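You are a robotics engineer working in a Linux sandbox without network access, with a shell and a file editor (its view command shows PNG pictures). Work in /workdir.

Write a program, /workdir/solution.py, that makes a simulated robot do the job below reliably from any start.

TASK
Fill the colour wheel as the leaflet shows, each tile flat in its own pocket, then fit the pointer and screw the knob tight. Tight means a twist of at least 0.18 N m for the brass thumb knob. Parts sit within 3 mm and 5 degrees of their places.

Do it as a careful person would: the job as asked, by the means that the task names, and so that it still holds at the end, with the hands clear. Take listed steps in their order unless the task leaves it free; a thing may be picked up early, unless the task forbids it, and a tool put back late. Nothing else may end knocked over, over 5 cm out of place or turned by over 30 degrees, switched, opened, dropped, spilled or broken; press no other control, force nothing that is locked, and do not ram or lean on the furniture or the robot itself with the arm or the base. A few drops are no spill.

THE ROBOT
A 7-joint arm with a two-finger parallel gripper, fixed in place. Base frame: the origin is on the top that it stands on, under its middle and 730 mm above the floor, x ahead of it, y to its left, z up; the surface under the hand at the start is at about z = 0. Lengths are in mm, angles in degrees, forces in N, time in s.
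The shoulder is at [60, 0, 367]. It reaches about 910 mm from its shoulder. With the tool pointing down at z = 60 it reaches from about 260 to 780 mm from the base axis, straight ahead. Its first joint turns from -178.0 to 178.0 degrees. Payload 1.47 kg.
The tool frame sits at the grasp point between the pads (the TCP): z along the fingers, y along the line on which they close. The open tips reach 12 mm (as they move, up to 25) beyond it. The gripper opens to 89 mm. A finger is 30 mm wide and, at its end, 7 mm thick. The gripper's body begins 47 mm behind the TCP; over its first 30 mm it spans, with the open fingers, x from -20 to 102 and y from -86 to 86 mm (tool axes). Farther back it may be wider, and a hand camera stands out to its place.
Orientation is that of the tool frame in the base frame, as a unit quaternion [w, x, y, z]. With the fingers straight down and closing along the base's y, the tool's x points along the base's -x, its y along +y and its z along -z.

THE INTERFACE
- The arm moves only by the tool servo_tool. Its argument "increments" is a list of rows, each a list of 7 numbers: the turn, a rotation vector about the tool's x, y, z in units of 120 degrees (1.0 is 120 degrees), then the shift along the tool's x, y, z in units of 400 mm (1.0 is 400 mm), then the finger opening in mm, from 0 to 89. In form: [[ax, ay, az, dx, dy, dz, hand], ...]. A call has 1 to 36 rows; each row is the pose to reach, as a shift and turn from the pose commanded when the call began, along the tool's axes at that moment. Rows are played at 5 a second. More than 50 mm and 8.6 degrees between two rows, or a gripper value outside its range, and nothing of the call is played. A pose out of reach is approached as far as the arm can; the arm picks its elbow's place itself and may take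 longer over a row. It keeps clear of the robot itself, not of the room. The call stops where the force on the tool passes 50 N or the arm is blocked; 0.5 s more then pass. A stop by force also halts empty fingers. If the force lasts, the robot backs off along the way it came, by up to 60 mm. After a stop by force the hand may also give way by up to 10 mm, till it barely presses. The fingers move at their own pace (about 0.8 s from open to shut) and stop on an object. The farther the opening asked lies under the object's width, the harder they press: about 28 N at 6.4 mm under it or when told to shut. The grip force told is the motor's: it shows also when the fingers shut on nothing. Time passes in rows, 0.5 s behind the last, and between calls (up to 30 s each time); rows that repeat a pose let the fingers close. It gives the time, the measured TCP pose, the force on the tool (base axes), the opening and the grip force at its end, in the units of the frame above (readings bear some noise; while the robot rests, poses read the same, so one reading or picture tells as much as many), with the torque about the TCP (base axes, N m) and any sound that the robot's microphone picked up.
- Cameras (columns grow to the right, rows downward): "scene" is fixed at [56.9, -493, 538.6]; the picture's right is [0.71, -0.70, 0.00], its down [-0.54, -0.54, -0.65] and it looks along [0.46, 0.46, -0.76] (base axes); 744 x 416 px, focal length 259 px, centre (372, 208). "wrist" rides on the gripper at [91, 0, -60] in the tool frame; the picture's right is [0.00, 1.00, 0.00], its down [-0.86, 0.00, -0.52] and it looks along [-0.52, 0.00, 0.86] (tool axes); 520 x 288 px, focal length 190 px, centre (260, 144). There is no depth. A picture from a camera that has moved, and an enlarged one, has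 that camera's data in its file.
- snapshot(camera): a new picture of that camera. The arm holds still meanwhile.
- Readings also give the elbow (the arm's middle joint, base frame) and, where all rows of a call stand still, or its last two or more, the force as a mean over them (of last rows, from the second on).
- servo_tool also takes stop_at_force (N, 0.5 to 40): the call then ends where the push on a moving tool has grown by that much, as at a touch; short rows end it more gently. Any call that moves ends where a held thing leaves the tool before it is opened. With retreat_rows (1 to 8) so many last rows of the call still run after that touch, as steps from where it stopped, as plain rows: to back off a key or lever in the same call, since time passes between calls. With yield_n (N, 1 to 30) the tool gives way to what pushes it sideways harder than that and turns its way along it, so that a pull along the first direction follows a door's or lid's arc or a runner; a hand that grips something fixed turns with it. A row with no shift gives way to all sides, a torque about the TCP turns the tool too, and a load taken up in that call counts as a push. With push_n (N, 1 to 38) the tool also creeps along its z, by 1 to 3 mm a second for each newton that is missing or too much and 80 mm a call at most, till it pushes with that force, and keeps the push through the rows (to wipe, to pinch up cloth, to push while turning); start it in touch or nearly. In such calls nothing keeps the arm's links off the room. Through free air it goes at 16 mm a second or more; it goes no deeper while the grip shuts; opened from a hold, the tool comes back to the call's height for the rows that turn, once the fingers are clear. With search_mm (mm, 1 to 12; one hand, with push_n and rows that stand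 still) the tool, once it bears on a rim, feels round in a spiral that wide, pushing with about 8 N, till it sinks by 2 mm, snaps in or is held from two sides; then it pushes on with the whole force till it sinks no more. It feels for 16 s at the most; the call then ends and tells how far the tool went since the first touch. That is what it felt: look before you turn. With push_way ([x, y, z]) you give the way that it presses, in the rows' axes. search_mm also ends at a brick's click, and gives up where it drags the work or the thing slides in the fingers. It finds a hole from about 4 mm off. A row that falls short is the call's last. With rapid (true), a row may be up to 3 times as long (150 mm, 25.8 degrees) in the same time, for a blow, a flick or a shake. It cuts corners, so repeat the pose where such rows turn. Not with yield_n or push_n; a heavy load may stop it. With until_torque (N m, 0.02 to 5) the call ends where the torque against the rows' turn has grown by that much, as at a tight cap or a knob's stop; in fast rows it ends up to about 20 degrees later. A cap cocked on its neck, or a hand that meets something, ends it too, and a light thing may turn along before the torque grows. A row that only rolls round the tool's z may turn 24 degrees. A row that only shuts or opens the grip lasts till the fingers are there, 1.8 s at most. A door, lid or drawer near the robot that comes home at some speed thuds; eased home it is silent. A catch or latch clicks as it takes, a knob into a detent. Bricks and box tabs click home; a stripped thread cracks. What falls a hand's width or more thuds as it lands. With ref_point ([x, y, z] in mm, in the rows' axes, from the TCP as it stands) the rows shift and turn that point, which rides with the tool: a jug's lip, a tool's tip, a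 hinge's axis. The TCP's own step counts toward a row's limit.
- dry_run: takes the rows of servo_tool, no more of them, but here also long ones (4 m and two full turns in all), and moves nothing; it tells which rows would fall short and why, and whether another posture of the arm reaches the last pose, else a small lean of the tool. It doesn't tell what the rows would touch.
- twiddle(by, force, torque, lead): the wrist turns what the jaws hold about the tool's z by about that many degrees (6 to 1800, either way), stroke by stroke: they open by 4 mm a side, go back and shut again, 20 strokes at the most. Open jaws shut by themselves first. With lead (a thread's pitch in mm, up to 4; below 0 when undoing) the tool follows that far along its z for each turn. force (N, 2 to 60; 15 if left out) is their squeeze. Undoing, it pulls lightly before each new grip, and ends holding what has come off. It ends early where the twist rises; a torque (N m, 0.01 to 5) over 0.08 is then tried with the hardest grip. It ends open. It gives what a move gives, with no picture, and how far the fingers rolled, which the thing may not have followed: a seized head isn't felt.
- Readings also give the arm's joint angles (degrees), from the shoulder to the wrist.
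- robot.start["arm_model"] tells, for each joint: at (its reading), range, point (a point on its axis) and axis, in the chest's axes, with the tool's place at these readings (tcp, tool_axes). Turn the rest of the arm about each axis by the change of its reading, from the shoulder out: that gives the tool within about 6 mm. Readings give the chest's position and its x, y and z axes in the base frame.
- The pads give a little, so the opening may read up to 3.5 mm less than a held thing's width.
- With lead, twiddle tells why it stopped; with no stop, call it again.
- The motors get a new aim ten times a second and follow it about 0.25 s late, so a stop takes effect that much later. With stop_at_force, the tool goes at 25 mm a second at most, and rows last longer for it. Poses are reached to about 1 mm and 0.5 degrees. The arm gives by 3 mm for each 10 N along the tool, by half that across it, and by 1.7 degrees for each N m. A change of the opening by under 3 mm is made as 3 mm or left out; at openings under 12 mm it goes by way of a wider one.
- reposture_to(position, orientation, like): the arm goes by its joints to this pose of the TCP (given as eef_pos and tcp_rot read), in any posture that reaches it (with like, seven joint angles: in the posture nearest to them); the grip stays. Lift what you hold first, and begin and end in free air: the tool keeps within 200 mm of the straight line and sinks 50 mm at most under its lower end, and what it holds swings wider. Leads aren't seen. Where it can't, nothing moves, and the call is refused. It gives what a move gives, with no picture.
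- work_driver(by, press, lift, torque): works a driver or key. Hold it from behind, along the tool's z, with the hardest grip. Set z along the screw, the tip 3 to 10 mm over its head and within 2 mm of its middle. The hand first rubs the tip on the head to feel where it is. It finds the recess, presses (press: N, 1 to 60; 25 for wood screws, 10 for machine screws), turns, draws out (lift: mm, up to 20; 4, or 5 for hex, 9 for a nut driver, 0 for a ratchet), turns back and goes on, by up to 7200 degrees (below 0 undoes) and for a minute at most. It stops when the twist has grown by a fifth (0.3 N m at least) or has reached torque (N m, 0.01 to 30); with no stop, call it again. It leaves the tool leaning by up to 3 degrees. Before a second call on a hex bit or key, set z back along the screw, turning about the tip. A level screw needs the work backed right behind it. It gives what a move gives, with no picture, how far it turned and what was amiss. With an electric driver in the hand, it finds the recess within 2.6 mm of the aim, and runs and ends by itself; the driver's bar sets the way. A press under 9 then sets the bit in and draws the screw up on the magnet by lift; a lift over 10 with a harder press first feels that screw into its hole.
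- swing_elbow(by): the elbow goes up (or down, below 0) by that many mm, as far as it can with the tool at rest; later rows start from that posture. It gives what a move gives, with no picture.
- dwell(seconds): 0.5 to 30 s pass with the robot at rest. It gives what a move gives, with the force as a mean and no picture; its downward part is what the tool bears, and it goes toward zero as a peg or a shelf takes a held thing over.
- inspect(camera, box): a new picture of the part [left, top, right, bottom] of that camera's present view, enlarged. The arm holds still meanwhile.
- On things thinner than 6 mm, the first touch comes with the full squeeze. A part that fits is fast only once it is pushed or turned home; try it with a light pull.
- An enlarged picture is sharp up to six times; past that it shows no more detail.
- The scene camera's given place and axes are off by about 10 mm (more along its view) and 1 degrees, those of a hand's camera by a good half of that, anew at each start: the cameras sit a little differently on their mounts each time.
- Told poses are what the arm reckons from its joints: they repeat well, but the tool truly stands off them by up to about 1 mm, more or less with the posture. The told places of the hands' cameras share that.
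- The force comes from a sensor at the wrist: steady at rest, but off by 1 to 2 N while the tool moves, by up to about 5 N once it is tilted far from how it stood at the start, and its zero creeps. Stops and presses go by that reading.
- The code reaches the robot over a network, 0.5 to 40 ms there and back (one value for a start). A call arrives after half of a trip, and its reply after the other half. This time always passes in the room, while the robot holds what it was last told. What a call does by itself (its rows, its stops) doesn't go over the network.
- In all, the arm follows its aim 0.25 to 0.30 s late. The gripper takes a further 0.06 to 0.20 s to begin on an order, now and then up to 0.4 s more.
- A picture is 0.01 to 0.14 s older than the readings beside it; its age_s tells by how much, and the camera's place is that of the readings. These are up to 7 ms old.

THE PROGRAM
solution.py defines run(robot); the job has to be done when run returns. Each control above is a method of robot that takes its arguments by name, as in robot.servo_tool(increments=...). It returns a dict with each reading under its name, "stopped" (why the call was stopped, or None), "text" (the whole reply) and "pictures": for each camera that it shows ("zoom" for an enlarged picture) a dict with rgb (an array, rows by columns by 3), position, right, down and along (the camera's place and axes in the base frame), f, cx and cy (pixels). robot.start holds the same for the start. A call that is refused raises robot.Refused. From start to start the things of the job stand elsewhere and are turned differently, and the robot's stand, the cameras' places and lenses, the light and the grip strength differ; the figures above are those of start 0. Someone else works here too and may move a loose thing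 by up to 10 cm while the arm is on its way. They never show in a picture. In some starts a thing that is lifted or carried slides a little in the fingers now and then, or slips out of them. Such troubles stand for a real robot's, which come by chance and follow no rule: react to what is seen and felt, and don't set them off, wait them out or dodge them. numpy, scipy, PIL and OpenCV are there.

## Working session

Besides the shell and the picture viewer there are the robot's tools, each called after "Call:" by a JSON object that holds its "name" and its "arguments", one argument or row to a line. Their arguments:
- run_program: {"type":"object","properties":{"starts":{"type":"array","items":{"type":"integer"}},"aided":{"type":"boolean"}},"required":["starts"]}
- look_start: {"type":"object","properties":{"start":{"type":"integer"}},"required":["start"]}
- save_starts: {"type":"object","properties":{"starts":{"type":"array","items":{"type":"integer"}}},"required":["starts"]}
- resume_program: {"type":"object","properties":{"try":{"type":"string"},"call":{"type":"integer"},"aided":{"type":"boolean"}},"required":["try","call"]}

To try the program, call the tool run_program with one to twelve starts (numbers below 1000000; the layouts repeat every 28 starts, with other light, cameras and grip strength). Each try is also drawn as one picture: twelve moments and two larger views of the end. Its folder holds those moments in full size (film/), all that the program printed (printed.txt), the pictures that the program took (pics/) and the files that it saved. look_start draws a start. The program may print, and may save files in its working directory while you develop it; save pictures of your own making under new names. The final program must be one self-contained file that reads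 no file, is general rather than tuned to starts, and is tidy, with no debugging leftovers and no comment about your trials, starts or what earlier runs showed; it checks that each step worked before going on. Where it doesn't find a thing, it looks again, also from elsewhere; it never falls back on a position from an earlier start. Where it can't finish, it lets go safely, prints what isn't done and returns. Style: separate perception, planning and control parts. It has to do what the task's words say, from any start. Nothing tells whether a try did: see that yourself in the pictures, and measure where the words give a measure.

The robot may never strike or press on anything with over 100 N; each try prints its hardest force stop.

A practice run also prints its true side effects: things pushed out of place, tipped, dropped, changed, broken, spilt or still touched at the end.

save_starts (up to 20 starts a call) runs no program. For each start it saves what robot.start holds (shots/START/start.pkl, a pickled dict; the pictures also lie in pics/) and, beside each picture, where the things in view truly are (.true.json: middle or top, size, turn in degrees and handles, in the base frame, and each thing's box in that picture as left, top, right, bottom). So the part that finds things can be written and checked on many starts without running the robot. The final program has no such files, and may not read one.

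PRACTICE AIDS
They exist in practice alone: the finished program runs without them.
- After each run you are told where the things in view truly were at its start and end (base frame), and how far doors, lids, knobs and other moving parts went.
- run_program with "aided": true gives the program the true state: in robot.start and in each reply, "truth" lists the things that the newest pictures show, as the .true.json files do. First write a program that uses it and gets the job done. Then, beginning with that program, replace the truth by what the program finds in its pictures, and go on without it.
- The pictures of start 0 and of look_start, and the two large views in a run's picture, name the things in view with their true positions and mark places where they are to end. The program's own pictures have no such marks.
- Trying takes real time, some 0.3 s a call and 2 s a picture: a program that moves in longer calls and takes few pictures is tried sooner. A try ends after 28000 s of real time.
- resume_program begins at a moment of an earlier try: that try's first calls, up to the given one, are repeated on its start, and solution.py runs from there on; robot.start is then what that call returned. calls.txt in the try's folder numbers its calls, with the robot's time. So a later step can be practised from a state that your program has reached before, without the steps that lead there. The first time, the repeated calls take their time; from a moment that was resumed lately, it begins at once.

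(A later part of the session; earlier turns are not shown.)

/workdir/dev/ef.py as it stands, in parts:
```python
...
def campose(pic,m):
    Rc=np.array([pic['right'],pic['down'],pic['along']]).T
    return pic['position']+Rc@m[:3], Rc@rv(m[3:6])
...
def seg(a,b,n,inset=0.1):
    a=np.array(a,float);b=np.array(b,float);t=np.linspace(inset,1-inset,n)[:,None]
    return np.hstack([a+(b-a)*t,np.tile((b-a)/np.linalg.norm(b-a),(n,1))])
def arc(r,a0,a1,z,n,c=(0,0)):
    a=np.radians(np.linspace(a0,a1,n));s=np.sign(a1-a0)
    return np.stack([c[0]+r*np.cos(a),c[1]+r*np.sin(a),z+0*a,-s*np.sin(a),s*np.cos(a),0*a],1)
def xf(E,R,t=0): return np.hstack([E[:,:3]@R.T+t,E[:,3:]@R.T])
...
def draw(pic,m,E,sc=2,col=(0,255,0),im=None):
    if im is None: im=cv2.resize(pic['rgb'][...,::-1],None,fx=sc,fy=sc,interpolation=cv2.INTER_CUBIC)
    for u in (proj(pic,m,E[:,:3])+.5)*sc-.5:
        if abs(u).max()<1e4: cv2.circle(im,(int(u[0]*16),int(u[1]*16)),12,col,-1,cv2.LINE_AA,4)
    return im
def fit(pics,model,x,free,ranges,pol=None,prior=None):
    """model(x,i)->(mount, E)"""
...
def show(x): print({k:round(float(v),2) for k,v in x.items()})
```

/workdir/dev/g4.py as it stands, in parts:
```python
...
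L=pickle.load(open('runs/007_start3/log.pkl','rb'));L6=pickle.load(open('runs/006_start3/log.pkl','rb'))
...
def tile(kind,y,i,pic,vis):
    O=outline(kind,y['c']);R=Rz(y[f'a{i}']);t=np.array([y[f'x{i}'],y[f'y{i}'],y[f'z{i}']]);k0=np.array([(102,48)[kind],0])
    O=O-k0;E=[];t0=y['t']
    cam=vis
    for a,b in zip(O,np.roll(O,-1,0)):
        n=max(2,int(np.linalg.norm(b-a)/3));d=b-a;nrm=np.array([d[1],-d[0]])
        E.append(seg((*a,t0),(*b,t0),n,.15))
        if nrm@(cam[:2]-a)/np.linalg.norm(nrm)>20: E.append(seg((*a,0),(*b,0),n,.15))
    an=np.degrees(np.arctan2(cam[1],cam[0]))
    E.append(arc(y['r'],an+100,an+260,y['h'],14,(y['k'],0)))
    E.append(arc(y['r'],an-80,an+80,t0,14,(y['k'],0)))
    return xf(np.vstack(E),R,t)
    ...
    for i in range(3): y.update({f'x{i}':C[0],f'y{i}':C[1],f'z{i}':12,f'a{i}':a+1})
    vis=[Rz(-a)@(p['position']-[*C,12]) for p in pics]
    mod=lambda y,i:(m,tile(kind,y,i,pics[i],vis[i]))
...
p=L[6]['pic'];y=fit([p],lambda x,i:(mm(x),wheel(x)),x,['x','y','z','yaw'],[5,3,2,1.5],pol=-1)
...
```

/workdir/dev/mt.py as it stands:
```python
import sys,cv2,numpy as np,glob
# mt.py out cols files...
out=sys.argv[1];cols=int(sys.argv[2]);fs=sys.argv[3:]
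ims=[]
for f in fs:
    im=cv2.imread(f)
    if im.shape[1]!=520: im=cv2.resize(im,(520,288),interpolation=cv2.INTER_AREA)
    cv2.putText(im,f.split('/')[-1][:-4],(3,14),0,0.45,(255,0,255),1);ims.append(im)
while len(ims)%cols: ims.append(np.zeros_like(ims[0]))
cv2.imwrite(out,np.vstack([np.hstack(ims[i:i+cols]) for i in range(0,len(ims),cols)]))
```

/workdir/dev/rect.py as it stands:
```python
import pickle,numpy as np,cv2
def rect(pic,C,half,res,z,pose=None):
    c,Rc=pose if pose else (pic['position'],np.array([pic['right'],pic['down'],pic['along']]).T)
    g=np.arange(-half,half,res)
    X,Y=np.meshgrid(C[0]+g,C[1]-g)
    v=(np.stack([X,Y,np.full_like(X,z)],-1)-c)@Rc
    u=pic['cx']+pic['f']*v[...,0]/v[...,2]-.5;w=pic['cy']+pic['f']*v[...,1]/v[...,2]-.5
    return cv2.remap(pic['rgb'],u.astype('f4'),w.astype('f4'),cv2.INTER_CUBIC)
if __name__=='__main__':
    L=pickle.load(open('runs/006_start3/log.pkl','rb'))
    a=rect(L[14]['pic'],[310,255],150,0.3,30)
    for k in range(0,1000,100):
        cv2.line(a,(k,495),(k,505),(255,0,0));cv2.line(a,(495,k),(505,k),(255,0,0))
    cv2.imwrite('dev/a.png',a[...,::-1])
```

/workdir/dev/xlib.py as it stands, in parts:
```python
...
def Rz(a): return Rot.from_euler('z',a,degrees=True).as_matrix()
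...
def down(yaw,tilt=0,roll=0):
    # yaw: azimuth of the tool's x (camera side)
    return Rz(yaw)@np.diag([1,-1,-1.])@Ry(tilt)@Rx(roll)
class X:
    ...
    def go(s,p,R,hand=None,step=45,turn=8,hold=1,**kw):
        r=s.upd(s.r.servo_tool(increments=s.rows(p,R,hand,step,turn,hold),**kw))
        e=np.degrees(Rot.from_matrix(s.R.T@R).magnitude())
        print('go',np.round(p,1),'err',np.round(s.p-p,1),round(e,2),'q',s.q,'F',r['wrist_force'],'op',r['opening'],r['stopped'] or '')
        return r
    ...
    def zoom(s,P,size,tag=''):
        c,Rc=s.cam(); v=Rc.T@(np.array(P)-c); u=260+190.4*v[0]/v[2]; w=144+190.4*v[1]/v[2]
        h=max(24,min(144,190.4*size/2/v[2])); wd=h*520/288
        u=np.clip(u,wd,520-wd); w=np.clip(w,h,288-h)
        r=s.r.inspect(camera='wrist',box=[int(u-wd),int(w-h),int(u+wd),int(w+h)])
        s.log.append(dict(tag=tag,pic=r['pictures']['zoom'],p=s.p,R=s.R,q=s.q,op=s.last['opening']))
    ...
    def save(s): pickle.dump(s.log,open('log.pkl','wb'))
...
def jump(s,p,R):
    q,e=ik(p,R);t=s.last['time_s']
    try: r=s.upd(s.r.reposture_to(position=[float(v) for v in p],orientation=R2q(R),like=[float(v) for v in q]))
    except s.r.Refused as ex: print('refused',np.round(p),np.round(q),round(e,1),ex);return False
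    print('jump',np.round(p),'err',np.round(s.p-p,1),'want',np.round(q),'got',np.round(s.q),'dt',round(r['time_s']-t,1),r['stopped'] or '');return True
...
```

View /workdir/dev/a.png

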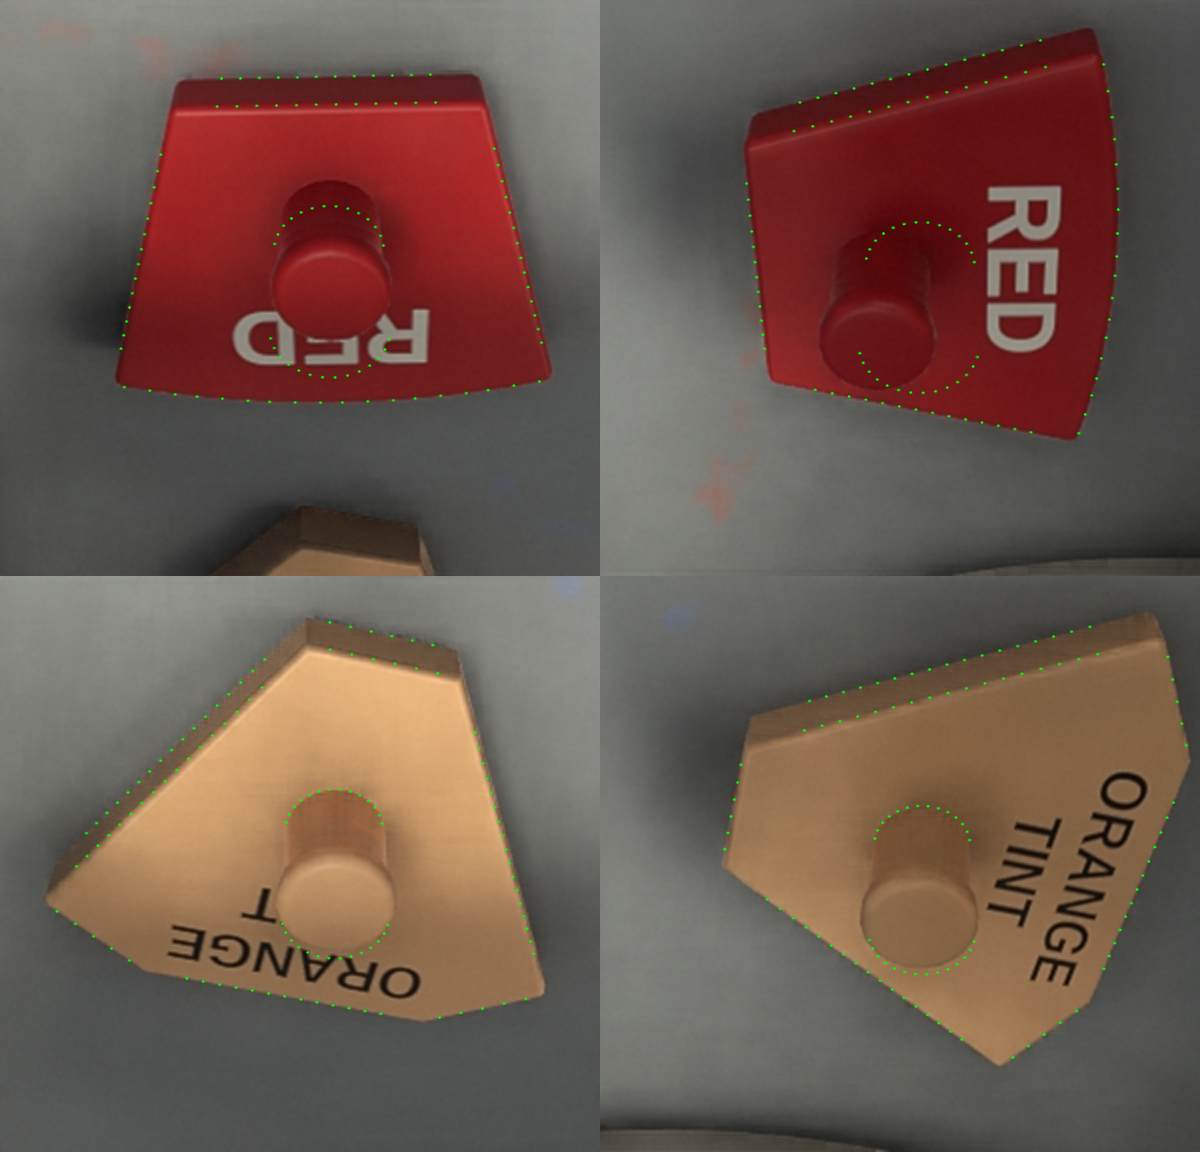

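```bash
cd /workdir; cat > dev/g5.py <<'E'
import sys;sys.path.insert(0,'dev')
src4=open('dev/g4.py').read()
exec(src4[:src4.index('ims=[]')].replace("arc(y['r'],an+100","arc(y['r2'],an+100"))
ims=[]
for kind,pics,C,a in ((0,[L[13],L[14],L6[16]],(271,450),2),(1,[L[15],L[16],L6[18]],(350,450),-13)):
    pics=[l['pic'] for l in pics]
    y=dict(c=1,t=7.7,r=6,r2=6.6,h=24,k=(-7,-3)[kind])
    for i in range(3): y.update({f'x{i}':C[0],f'y{i}':C[1],f'z{i}':12,f'a{i}':a+1})
    vis=[Rz(-a)@(p['position']-[*C,12]) for p in pics]
    mod=lambda y,i:(m,tile(kind,y,i,pics[i],vis[i]))
    fr=[k+str(i) for k in 'xya' for i in range(3)]
    y=fit(pics,mod,y,fr,[14,8,5]);y=fit(pics,mod,y,fr+['z0','z1','z2','t','k'],[4,3]);y=fit(pics,mod,y,fr+['z0','z1','z2','t','k','r','r2','h'],[4,3,2]);show(y)
def ptr(y,i):
    cam=vis[i];an=np.degrees(np.arctan2(cam[1],cam[0]));E=[arc(y['R'],0,350,y['zh'],30),arc(y['rb'],0,340,y['zh'],16)]
    for sx in (1,-1):
        for sy in (1,-1):
            near=sy*cam[1]>15
            E.append(seg((sx*12,sy*y['w0'],y['zb'] if near else y['zt']),(sx*90,sy*y['w1'],y['zb'] if near else y['zt']),16,.05))
    if abs(cam[1])>15: 
        E.append(arc(y['R'],an-35,an+35,y['z0'],10))
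    return xf(np.vstack(E),Rz(y[f'a{i}']),np.array([y[f'x{i}'],y[f'y{i}'],0]))
idx=[7,8,9,10,11,12];pics=[L[i]['pic'] for i in idx]
y=dict(R=11.5,rb=3.3,zh=36,zt=26,zb=22,z0=22,w0=6,w1=.7,x0=439,y0=531,a0=90)
vis=[Rz(-90)@(p['position']-[440,535,25]) for p in pics]
from rect import rect
a=np.hstack([rect(L[i]['pic'],[440,535],30,.15,35,campose(L[i]['pic'],m)) for i in (8,10,12)])
for k in range(0,1200,100): cv2.line(a,(k,195),(k,205),(255,0,0))
b=np.hstack([cv2.resize(np.clip(L[i]['pic']['rgb']*2.,0,255).astype('u1')[:,110:410],(400,384)) for i in (8,10,12)])
cv2.imwrite('dev/a.png',np.vstack([np.clip(a*2.,0,255).astype('u1'),b])[...,::-1])
E
python3 dev/g5.py
```

```text
n 278 med 0.53
n 269 med 0.355
n 246 med 0.23
{'c': 1.0, 't': 7.94, 'r': 6.03, 'r2': 6.9, 'h': 23.81, 'k': -6.67, 'x0': 272.56, 'y0': 449.47, 'z0': 10.75, 'a0': 2.33, 'x1': 270.78, 'y1': 448.85, 'z1': 11.16, 'a1': 2.37, 'x2': 271.15, 'y2': 449.56, 'z2': 11.11, 'a2': 2.37}
n 291 med 0.325
n 290 med 0.162
n 280 med 0.144
{'c': 1.0, 't': 7.68, 'r': 6.03, 'r2': 6.75, 'h': 23.67, 'k': -2.94, 'x0': 351.7, 'y0': 448.62, 'z0': 12.69, 'a0': -12.13, 'x1': 351.02, 'y1': 448.84, 'z1': 12.67, 'a1': -12.09, 'x2': 351.24, 'y2': 448.89, 'z2': 12.21, 'a2': -11.99}
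```

View /workdir/dev/a.png

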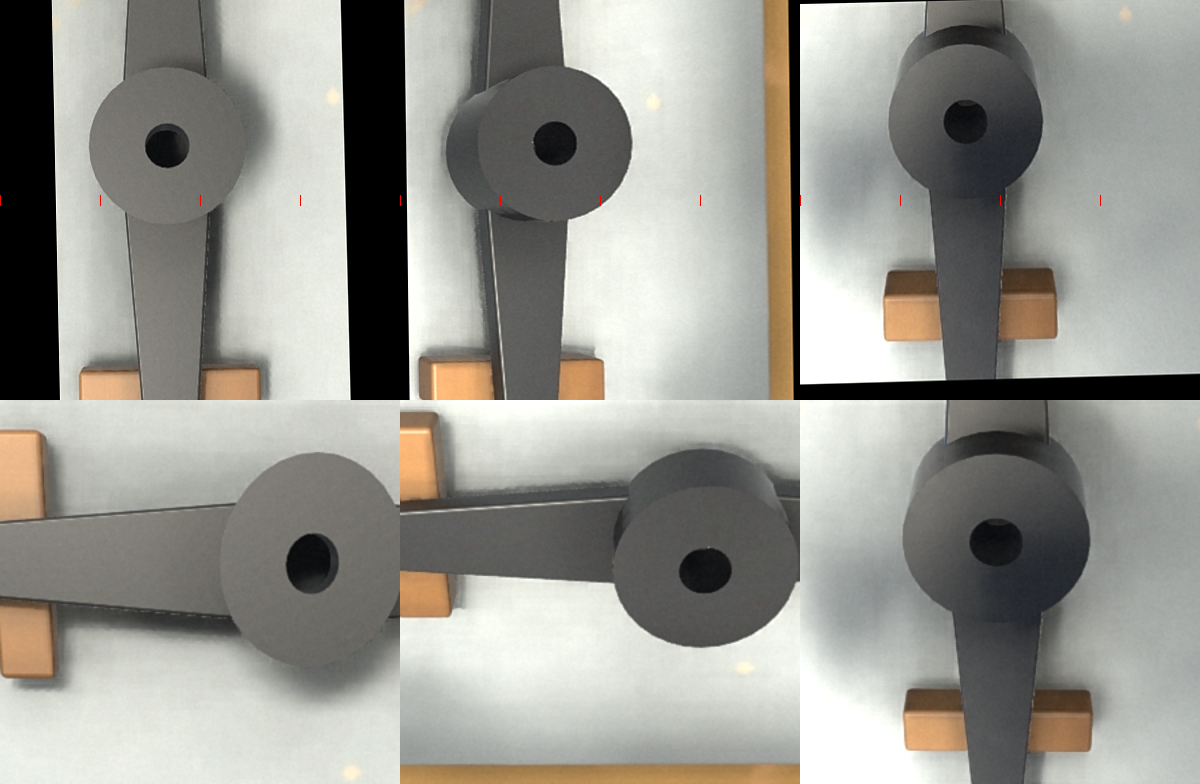

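```bash
cd /workdir; cat > dev/g6.py <<'E'
import sys;sys.path.insert(0,'dev')
src4=open('dev/g4.py').read()
exec(src4[:src4.index('ims=[]')])
def ptr(y,i):
    cam=vis[i];an=np.degrees(np.arctan2(cam[1],cam[0]));E=[arc(y['R'],0,350,y['zh'],30),arc(y['rb'],0,340,y['zh'],16)]
    for sx in (1,-1):
        for sy in (1,-1):
            near=sy*cam[1]>25
            E.append(seg((sx*12,sy*y['w0'],y['zb'] if near else y['zt']),(sx*90,sy*y['w1'],y['zb'] if near else y['zt']),16,.08))
        E.append(seg((sx*y['L'],-.2,y['zt']),(sx*y['L'],.2,y['zt']),2))
    if abs(cam[1])>25: 
        E.append(arc(y['R'],an-35,an+35,y['zz'],10))
    j=i//2
    return xf(np.vstack(E),Rz(y['a0']),np.array([y[f'x{j}'],y[f'y{j}'],0]))
idx=[7,8,9,10,11,12];pics=[L[i]['pic'] for i in idx]
y=dict(R=12,rb=3.4,zh=31,zt=22,zb=18,zz=17,w0=6.4,w1=.7,a0=91,L=96)
for j in range(3): y.update({f'x{j}':435.5,f'y{j}':543.5})
vis=[Rz(-90)@(p['position']-[440,535,25]) for p in pics]
mod=lambda y,i:(m,ptr(y,i))
y=fit(pics,mod,y,['x0','y0','x1','y1','x2','y2','a0'],[14,8,5])
y=fit(pics,mod,y,list(y),[6,4,3,2],prior=lambda y:np.array([y['x0']-y['x1'],y['x0']-y['x2'],y['y0']-y['y1'],y['y0']-y['y2']])*3);show(y)
cv2.imwrite('dev/a.png',np.vstack([draw(pics[i],*mod(y,i))[100:460] for i in (2,3,5)]))
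E
python3 dev/g6.py
```

```text
n 502 med 0.485
n 487 med 0.174
{'R': 11.97, 'rb': 3.38, 'zh': 31.39, 'zt': 23.3, 'zb': 19.52, 'zz': 19.41, 'w0': 6.54, 'w1': 1.03, 'a0': 90.96, 'L': 96.58, 'x0': 434.93, 'y0': 543.51, 'x1': 435.19, 'y1': 543.98, 'x2': 434.75, 'y2': 544.98}
```

View /workdir/dev/a.png

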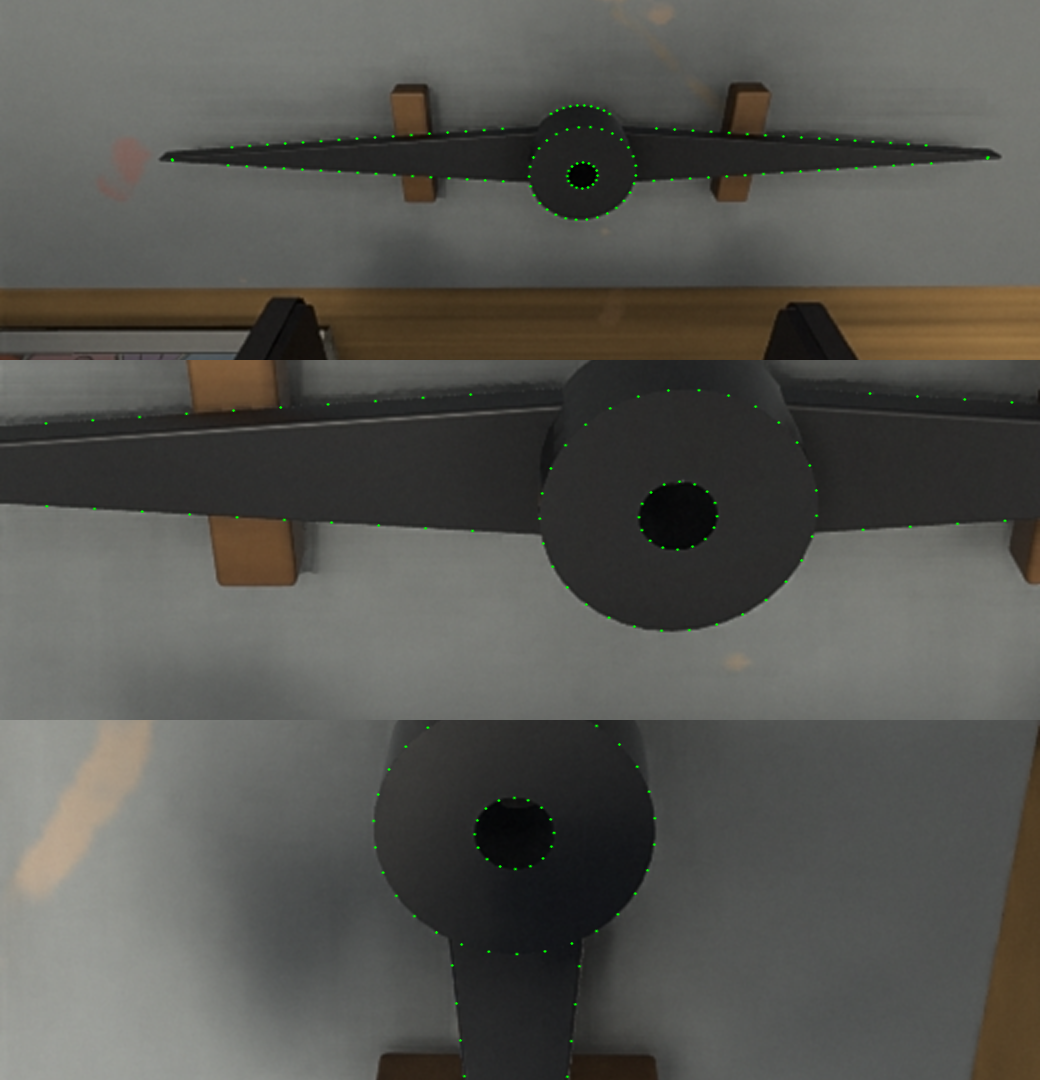

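```bash
cd /workdir; python3 - <<'E'
import sys;sys.path.insert(0,'dev')
from ef import *
L=pickle.load(open('runs/007_start3/log.pkl','rb'));x=pickle.load(open('dev/x3.pkl','rb'));m=np.array([x[f'm{i}'] for i in range(6)])
for i,uv in ((18,(286,84)),(17,(295,135))):
    p=L[i]['pic'];c,R=campose(p,m);d=R@[(uv[0]-260)/p['f'],(uv[1]-144)/p['f'],1]
    for z in (10,20): print(c+d*(z-c[2])/d[2])
E
cat dev/xlib.py - > solution.py <<'E'
def run(robot):
    x=X(robot); C=np.array([310,255,0.])
    K=np.array([358,-205,10])
    x.jump(K+[0,70,150],down(-90))
    for yaw,d,h in ((-90,-80,80),(-90,0,50),(0,0,50),(-130,20,50)):
        x.go(K+Rz(yaw)@[d,0,h],down(yaw)); x.zoom(K,50,'knob')
    x.go(K+[0,0,150],down(-90))
    # red tile
    P=np.array([271,450,0])+Rz(2)@[-6.7,0,0]
    x.jump(P+[0,0,120],down(92))
    x.go(P+[0,0,80],down(92),hand=40); x.zoom(P+[0,0,20],90,'pre')
    x.go(P+[0,0,48],down(92),step=20); x.zoom(P+[0,0,20],90,'open')
    x.go(P+[0,0,48],down(92),hand=0,hold=2); print(x.last['grasp_force']); x.zoom(P+[0,0,20],90,'shut')
    x.go(P+[0,0,130],down(92)); x.zoom(P+[0,0,102],90,'held')
    Q=C+Rz(-120)@[95.5,0,0]
    x.go(Q+[0,0,130],down(-30),turn=20)
    x.go(Q+[0,0,82],down(-30)); x.zoom(Q+[0,0,45],110,'over')
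    x.go(Q+[0,0,62],down(-30),step=3,stop_at_force=5);print(x.last['text']); x.zoom(Q+[0,0,45],110,'in')
    x.go(x.p,x.R,hand=26,hold=1);x.zoom(Q+[0,0,45],110,'rel')
    x.go(Q+[0,0,130],down(-30));x.zoom(Q+[0,0,45],110,'after')
    # pointer
    P=np.array([435,545,0])
    x.go(P+[0,0,130],down(90),hand=50,turn=20)
    x.go(P+[0,0,44],down(90),step=20); x.zoom(P+[0,0,25],90,'open')
    x.go(P+[0,0,44],down(90),hand=0,hold=2); x.zoom(P+[0,0,25],90,'shut')
    x.go(P+[0,0,150],down(90)); x.zoom(P+[0,0,130],90,'held')
    x.go(C+[0,0,150],down(90))
    x.go(C+[0,0,118],down(90)); x.zoom(C+[0,0,95],70,'over')
    x.save()
E
```

```text
[ 358.11 -196.38   10.  ]
[ 359.42 -198.8    20.  ]
[ 354.67 -198.45   10.  ]
[ 360.07 -196.42   20.  ]
```

```bash
cd /workdir; sed -i 's/K=np.array(\[358,-205,10\])/K=np.array([359,-198,12])/' solution.py
```

```text
(no output)
```

Call:
{"name": "run_program", "arguments": {
  "starts": [3],
  "aided": true
}}

```text
start 3: the program crashed; ended at 25 s after 20 calls; force stops 0; side effects: cw red is still touched; picture: runs/008_start3/film.png
truly, at the start (base frame, mm): colour wheel base middle [310.0, 255.0, 51.0], turned -90.0 degrees; yellow tile middle [117.0, 301.0, 20.0], turned -152.0 degrees; yellow orange tile middle [390.0, -28.0, 25.0], turned -65.0 degrees; orange tile middle [105.0, 525.0, 13.0], turned 36.0 degrees; red orange tile middle [355.0, 640.0, 25.0], turned -90.0 degrees; red tile middle [271.0, 450.0, 25.0], turned -88.0 degrees; red violet tile middle [271.0, 62.0, 25.0], turned -76.0 degrees; violet tile middle [214.0, 681.0, 25.0], turned 99.0 degrees; blue violet tile middle [393.0, 718.0, 19.0], turned -173.0 degrees; blue tile middle [271.0, 590.0, 25.0], turned -107.0 degrees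; blue green tile middle [432.0, -196.0, 21.0], turned 8.0 degrees; green tile middle [188.0, -131.0, 25.0], turned -99.0 degrees; yellow green tile middle [283.0, -164.0, 25.0], turned -66.0 degrees; yellow tint tile middle [477.0, -24.0, 25.0], turned -73.0 degrees; orange tint tile middle [350.0, 450.0, 25.0], turned -103.0 degrees; red tint tile middle [184.0, -35.0, 25.0], turned -90.0 degrees
truly, at the end (base frame, mm): colour wheel base middle [310.0, 255.0, 51.0], turned -90.0 degrees; yellow tile middle [117.0, 301.0, 20.0], turned -152.0 degrees; yellow orange tile middle [390.0, -28.0, 25.0], turned -65.0 degrees; orange tile middle [105.0, 525.0, 13.0], turned 36.0 degrees; red orange tile middle [355.0, 640.0, 25.0], turned -90.0 degrees; red tile middle [272.0, 450.0, 106.0], turned -88.0 degrees; red violet tile middle [271.0, 62.0, 25.0], turned -76.0 degrees; violet tile middle [214.0, 681.0, 25.0], turned 99.0 degrees; blue violet tile middle [393.0, 718.0, 19.0], turned -173.0 degrees; blue tile middle [271.0, 590.0, 25.0], turned -107.0 degrees; blue green tile middle [432.0, -196.0, 21.0], turned 8.0 degrees; yellow tint tile middle [477.0, -24.0, 25.0], turned -73.0 degrees; orange tint tile middle [350.0, 450.0, 25.0], turned -103.0 degrees; violet tint tile middle [350.0, 545.0, 25.0], turned -91.0 degrees; blue tint tile middle [183.0, 61.0, 25.0], turned -78.0 degrees; green tint tile middle [350.0, 60.0, 25.0], turned -86.0 degrees
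jump [ 359 -128  162] err [-0.1  0.2 -0.1] want [-23.  -9.   0. 158.   0.  31.  67.] got [-20.  -9.  -4. 158.  -1.  30.  68.] dt 4.7 
go [ 359. -118.   92.] err [ 0.1 -0.3  0.4] 0.27 q [-18.7   6.7  -2.6 158.9   1.2  14.7  67.5] F [0.1, 0.4, -0.3] op 88.8 
go [ 359. -198.   62.] err [ 0.2 -0.2 -0.5] 0.23 q [-32.3  18.   -0.9 150.9   1.7  11.   55.1] F [-0.2, 0.3, 0.3] op 88.8 
go [ 359. -198.   62.] err [0.2 0.1 0.3] 0.2 q [-52.1  18.8  14.3 150.2 -21.1  12.4 -18. ] F [-0.3, 0.0, -0.5] op 88.8 
go [ 346.1 -213.3   62. ] err [-0.8  0.1  0.1] 0.23 q [-25.   18.   -8.9 151.   13.3  11.7  83.6] F [-0.5, 0.4, -0.4] op 88.8 
go [ 359 -198  162] err [ 1.1  0.6 -0.1] 0.46 q [-23.   -2.5 -10.3 151.3  -1.6  31.2  58. ] F [-0.2, 0.3, -0.1] op 88.8 
jump [264. 450. 120.] err [ 0.6 -0.1  0. ] want [ 66.  24.   0. 123.   0.  33. -26.] got [ 63.  24.   2. 123.  -2.  32. -25.] dt 3.3 
go [264.3 449.8  80. ] err [-0.7  0.1 -0.2] 0.19 q [ 63.3  29.8   2.2 122.8  -2.4  27.3 -24.7] F [-0.4, 0.4, -0.1] op 40.0 
go [264.3 449.8  48. ] err [-0.3 -0.3  0.3] 0.34 q [ 63.3  34.8   2.  121.5  -2.9  24.1 -24.2] F [-0.5, 0.0, 0.5] op 40.0 
go [264.3 449.8  48. ] err [-0.5 -0.1  0.3] 0.34 q [ 63.3  34.8   2.  121.4  -2.9  24.1 -24.2] F [-0.4, 0.3, 0.3] op 13.7 
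28.1
go [264.3 449.8 130. ] err [ 0.7 -0.4 -0.4] 0.31 q [ 61.8  22.8   3.6 123.3  -2.5  33.9 -25.1] F [0.1, 0.2, -0.2] op 13.7 
Traceback (most recent call last):
  File "solution.py", line 93, in run
    x.go(Q+[0,0,130],down(-30),turn=20)
    ~~~~^^^^^^^^^^^^^^^^^^^^^^^^^^^^^^^
  File "solution.py", line 23, in go
    r=s.upd(s.r.servo_tool(increments=s.rows(p,R,hand,step,turn,hold),**kw))
            ~~~~~~~~~~~~~~^^^^^^^^^^^^^^^^^^^^^^^^^^^^^^^^^^^^^^^^^^^^^^^^^
Refused: row 1 steps farther than a row can; nothing moved
```

```bash
cd /workdir; sed -i 's/,turn=20//' solution.py
```

```text
(no output)
```

Call:
{"name": "run_program", "arguments": {
  "starts": [3],
  "aided": true
}}

```text
start 3: the program ran to its end; ended at 45 s after 38 calls; force stops 0; side effects: cw pointer is still touched; picture: runs/009_start3/film.png
truly, at the start (base frame, mm): colour wheel base middle [310.0, 255.0, 51.0], turned -90.0 degrees; yellow tile middle [117.0, 301.0, 20.0], turned -152.0 degrees; yellow orange tile middle [390.0, -28.0, 25.0], turned -65.0 degrees; orange tile middle [105.0, 525.0, 13.0], turned 36.0 degrees; red orange tile middle [355.0, 640.0, 25.0], turned -90.0 degrees; red tile middle [271.0, 450.0, 25.0], turned -88.0 degrees; red violet tile middle [271.0, 62.0, 25.0], turned -76.0 degrees; violet tile middle [214.0, 681.0, 25.0], turned 99.0 degrees; blue violet tile middle [393.0, 718.0, 19.0], turned -173.0 degrees; blue tile middle [271.0, 590.0, 25.0], turned -107.0 degrees; blue green tile middle [432.0, -196.0, 21.0], turned 8.0 degrees; green tile middle [188.0, -131.0, 25.0], turned -99.0 degrees; yellow green tile middle [283.0, -164.0, 25.0], turned -66.0 degrees; yellow tint tile middle [477.0, -24.0, 25.0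], turned -73.0 degrees; orange tint tile middle [350.0, 450.0, 25.0], turned -103.0 degrees; red tint tile middle [184.0, -35.0, 25.0], turned -90.0 degrees
truly, at the end (base frame, mm): colour wheel base middle [310.0, 255.0, 51.0], turned -90.0 degrees; yellow tile middle [117.0, 301.0, 20.0], turned -152.0 degrees; yellow orange tile middle [390.0, -28.0, 25.0], turned -65.0 degrees; orange tile middle [105.0, 525.0, 13.0], turned 36.0 degrees; red orange tile middle [355.0, 640.0, 25.0], turned -90.0 degrees; red tile middle [258.0, 167.0, 47.0], turned 150.0 degrees; red violet tile middle [271.0, 62.0, 25.0], turned -76.0 degrees; violet tile middle [214.0, 681.0, 25.0], turned 99.0 degrees; blue violet tile middle [393.0, 718.0, 19.0], turned -173.0 degrees; blue tile middle [271.0, 590.0, 25.0], turned -107.0 degrees; green tile middle [188.0, -131.0, 25.0], turned -99.0 degrees; yellow tint tile middle [477.0, -24.0, 25.0], turned -73.0 degrees; orange tint tile middle [350.0, 450.0, 25.0], turned -103.0 degrees; red tint tile middle [184.0, -35.0, 25.0], turned -90.0 degrees; violet tint tile middle [350.0, 545.0, 25.0], turned -91.0 degrees; blue tint tile middle [183.0, 61.0, 25.0], turned -78.0 degrees
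0.3 -0.1 -0.1] 0.38 q [ 63.1  29.8   2.3 122.8  -1.6  27.3 -25.7] F [-0.1, 0.1, 0.0] op 40.0 
go [264.3 449.8  48. ] err [ 0.3 -0.4  0. ] 0.19 q [ 63.7  34.7   1.7 121.7  -2.6  23.7 -24.7] F [-0.4, 0.2, 0.2] op 40.0 
go [264.3 449.8  48. ] err [0.5 0.4 0.2] 0.26 q [ 63.7  34.7   1.7 121.8  -2.5  23.3 -24.5] F [-0.1, 0.0, 0.3] op 13.7 
27.8
go [264.3 449.8 130. ] err [-0.8 -0.1  0.7] 0.26 q [ 62.6  22.5   3.  123.5  -2.2  33.8 -24.6] F [-0.4, 0.1, 0.3] op 13.7 
go [262.2 172.3 130. ] err [-0.1  0.   0.5] 0.26 q [ 53.6 -12.7 -15.6 169.8  -9.1  23.1  76.8] F [-0.3, 0.7, -0.3] op 13.7 
go [262.2 172.3  82. ] err [ 0.2 -0.4 -0.2] 0.02 q [ 57.5   2.7 -15.5 169.5   5.3   7.9  66.7] F [-0.2, 0.4, -0.2] op 13.7 
go [262.2 172.3  62. ] err [-0.1  0.   8.3] 0.12 q [ 54.3   6.7  -9.8 168.8  14.2   4.7  60.5] F [-0.2, 0.4, 1.0] op 13.7 stopped in row 6: the force on the tool changed by as much as was asked; the commanded pose now lies on the row's line, as far along as the tool got
time_s: 30.6
eef_pos: [262.2, 172.3, 70.3]
tcp_rot: [-0.001, 0.966, -0.259, 0.0]
wrist_force: [-0.2, 0.4, 1.0]
wrist_torque: [-0.08, -0.06, 0.0]
opening: 13.7
grasp_force: 27.7
joint angles: [54.3, 6.7, -9.8, 168.8, 14.2, 4.7, 60.5]
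elbow: [117.0, 63.9, 651.9]
joints allow a turn about the tool's z of: [150.0, -300.0]
chest position: [-0.1, 0.1, 366.9]
chest axes: [[1.0, 0.0, 0.0], [0.0, 1.0, 0.0], [0.0, 0.0, 1.0]]
stopped in row 6: the force on the tool changed by as much as was asked; the commanded pose now lies on the row's line, as far along as the tool got
go [262.2 172.3  70.3] err [ 0.   0.  -0.1] 0.0 q [ 54.3   6.7  -9.8 168.8  14.2   4.7  60.5] F [-0.3, 0.3, 0.2] op 25.9 
go [262.2 172.3 130. ] err [0.2 0.2 0.5] 0.12 q [ 57.4 -13.1 -20.5 170.  -11.8  22.6  78.4] F [-0.3, 0.5, 0.2] op 25.9 
go [435 545 130] err [-0.2  0.7 -1.7] 0.36 q [ 54.6  51.5   1.4  73.5  -1.6  55.3 -33.8] F [0.1, 0.6, 0.1] op 50.0 
go [435 545  44] err [-0.5 -0.3 -0.2] 0.14 q [ 54.3  60.5   1.7  72.2  -2.2  47.3 -33.5] F [-0.4, 0.1, 0.1] op 50.0 
go [435 545  44] err [-0.3 -0.2  0.2] 0.23 q [ 54.4  60.4   1.7  72.2  -2.1  47.3 -33.2] F [-0.5, 0.3, 0.2] op 24.1 
go [435 545 150] err [ 1.  -0.4  0.1] 0.28 q [ 54.9  49.3   0.6  73.8  -0.2  56.9 -34.4] F [-0.7, 0.4, -0.1] op 24.1 
go [310. 255. 150.] err [ 0.9 -0.1 -0.8] 0.32 q [ 45.   -0.3   0.4 151.8   0.4  28.7 -44.9] F [0.0, 0.5, 0.1] op 24.1 
go [310. 255. 118.] err [ 0.2 -0.3  0.5] 0.23 q [ 44.9   5.5   0.7 152.4  -0.9  22.1 -43.6] F [0.1, 0.9, 0.0] op 24.1
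```

```bash
cd /workdir; python3 dev/mt.py dev/a.png 3 $(ls runs/009_start3/pics/*zoom.png)
```

```text
(no output)
```

View /workdir/dev/a.png

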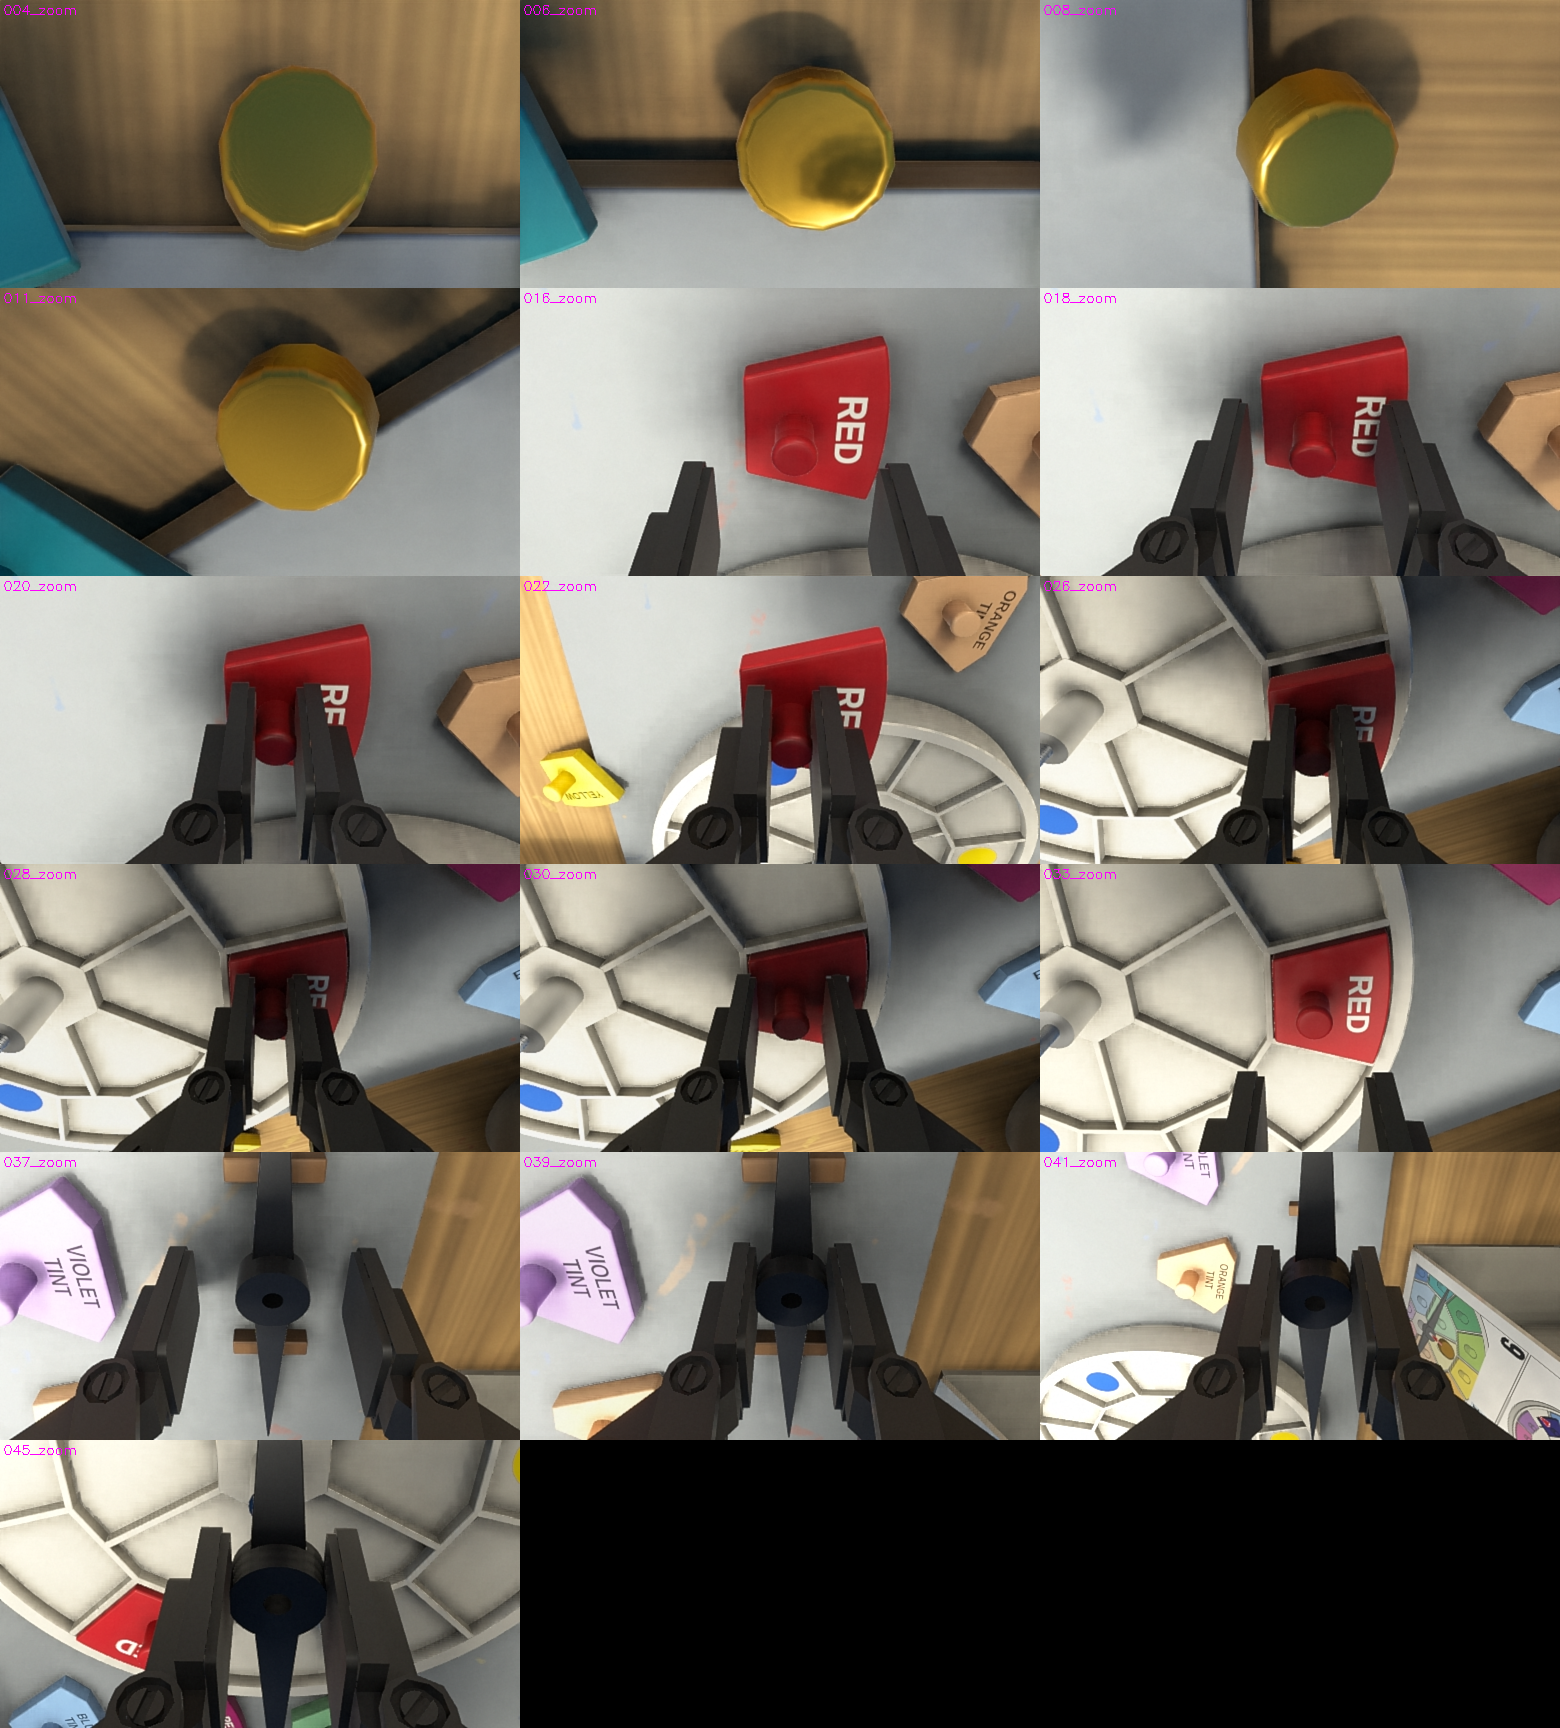

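```bash
cd /workdir; python3 - <<'E'
import cv2,glob
for r in ('004','006','007','008','009'):
    print(r,[cv2.imread(f'runs/{r}_start3/pics/000_{c}.png').mean((0,1)).round(1) for c in ('scene','wrist')])
import numpy as np
for r in ('006','007','009'):
    print(r,[(f[-12:-9],int(cv2.imread(f).mean())) for f in sorted(glob.glob(f'runs/{r}_start3/pics/*zoom.png'))])
E
python3 dev/mt.py dev/a.png 3 runs/007_start3/pics/040_zoom.png runs/008_start3/pics/01[5-7]_zoom.png runs/009_start3/pics/016_zoom.png
```

```text
004 [array([103.2, 114.2, 119.7]), array([107.3, 122.8, 130.9])]
006 [array([103.2, 114.2, 119.7]), array([107.3, 122.8, 130.9])]
007 [array([103.2, 114.2, 119.7]), array([107.3, 122.8, 130.9])]
008 [array([103.2, 114.2, 119.7]), array([107.3, 122.8, 130.9])]
009 [array([103.2, 114.2, 119.7]), array([107.3, 122.8, 130.9])]
006 [('002', 135), ('003', 138), ('005', 142), ('006', 158), ('009', 129), ('010', 168), ('012', 131), ('013', 163), ('015', 123), ('016', 155), ('019', 126), ('020', 137), ('022', 123), ('023', 163), ('025', 153), ('026', 182), ('029', 129), ('031', 113), ('033', 131), ('035', 138), ('037', 91), ('039', 87), ('040', 137)]
007 [('004', 121), ('006', 130), ('008', 129), ('011', 120), ('020', 111), ('023', 90), ('024', 147), ('027', 99), ('028', 85), ('031', 84), ('032', 85), ('034', 85), ('035', 90), ('038', 90), ('040', 84), ('043', 105), ('045', 89)]
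009 [('004', 88), ('006', 109), ('008', 127), ('011', 97), ('016', 145), ('018', 133), ('020', 132), ('022', 143), ('026', 119), ('028', 113), ('030', 113), ('033', 145), ('037', 121), ('039', 114), ('041', 140), ('045', 117)]
```

View /workdir/dev/a.png

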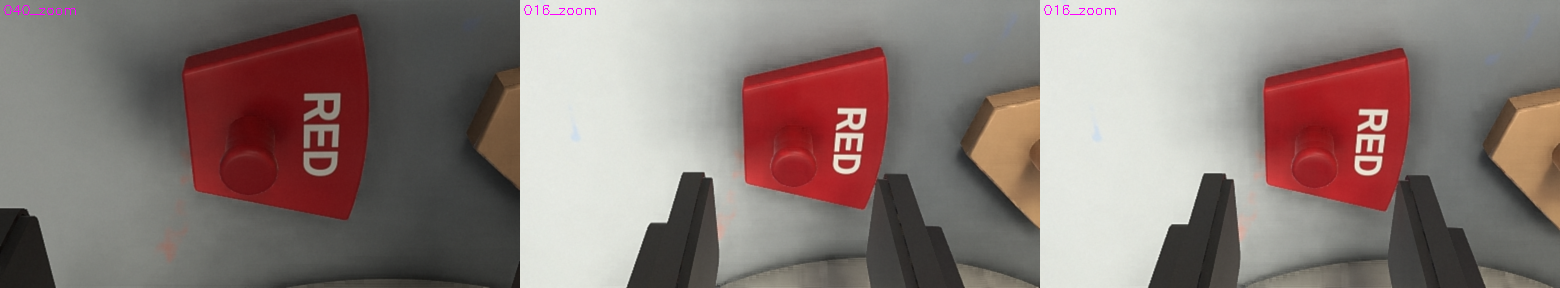

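```bash
cd /workdir
python3 - <<'E'
import pickle,cv2,numpy as np
pos={0:(387,226),1:(356,143),2:(377,256),3:(537,203),4:(454,69),5:(413,126),6:(306,70),7:(440,283),8:(365,312),9:(435,152),10:(533,157),11:(458,61),12:(436,120),13:(386,259),14:(438,342),15:(486,152),16:(527,237),17:(389,243),18:(550,229),19:(476,158),20:(480,297),21:(561,248),22:(361,292),23:(196,153),24:(126,235),25:(218,381),26:(496,308),27:(385,159)}
ims=[];out={}
for s,(u,v) in pos.items():
    p=pickle.load(open(f'shots/{s}/start.pkl','rb'))['pictures']['scene']
    im=cv2.resize(p['rgb'][v-18:v+18,u-18:u+18,::-1],(180,180),interpolation=cv2.INTER_CUBIC);cv2.putText(im,str(s),(3,14),0,.5,(255,0,255));ims.append(im)
    d=np.array([p['right'],p['down'],p['along']]).T@[(u-372)/p['f'],(v-208)/p['f'],1];out[s]=np.round(p['position']+d*(22-p['position'][2])/d[2])[:2].tolist()
print(out)
cv2.imwrite('dev/a.png',np.vstack([np.hstack(ims[i:i+7]) for i in range(0,28,7)]))
E
```

```text
{0: [352.0, -248.0], 1: [496.0, -219.0], 2: [342.0, -266.0], 3: [371.0, -158.0], 4: [495.0, 21.0], 5: [460.0, 41.0], 6: [502.0, 19.0], 7: [235.0, -268.0], 8: [172.0, -384.0], 9: [404.0, -205.0], 10: [352.0, -188.0], 11: [314.0, -288.0], 12: [483.0, 16.0], 13: [407.0, -241.0], 14: [322.0, -303.0], 15: [348.0, -270.0], 16: [418.0, 6.0], 17: [261.0, -261.0], 18: [216.0, -253.0], 19: [451.0, 98.0], 20: [429.0, -546.0], 21: [434.0, 29.0], 22: [259.0, -278.0], 23: [469.0, -25.0], 24: [489.0, -107.0], 25: [462.0, 87.0], 26: [366.0, -279.0], 27: [453.0, -216.0]}
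```

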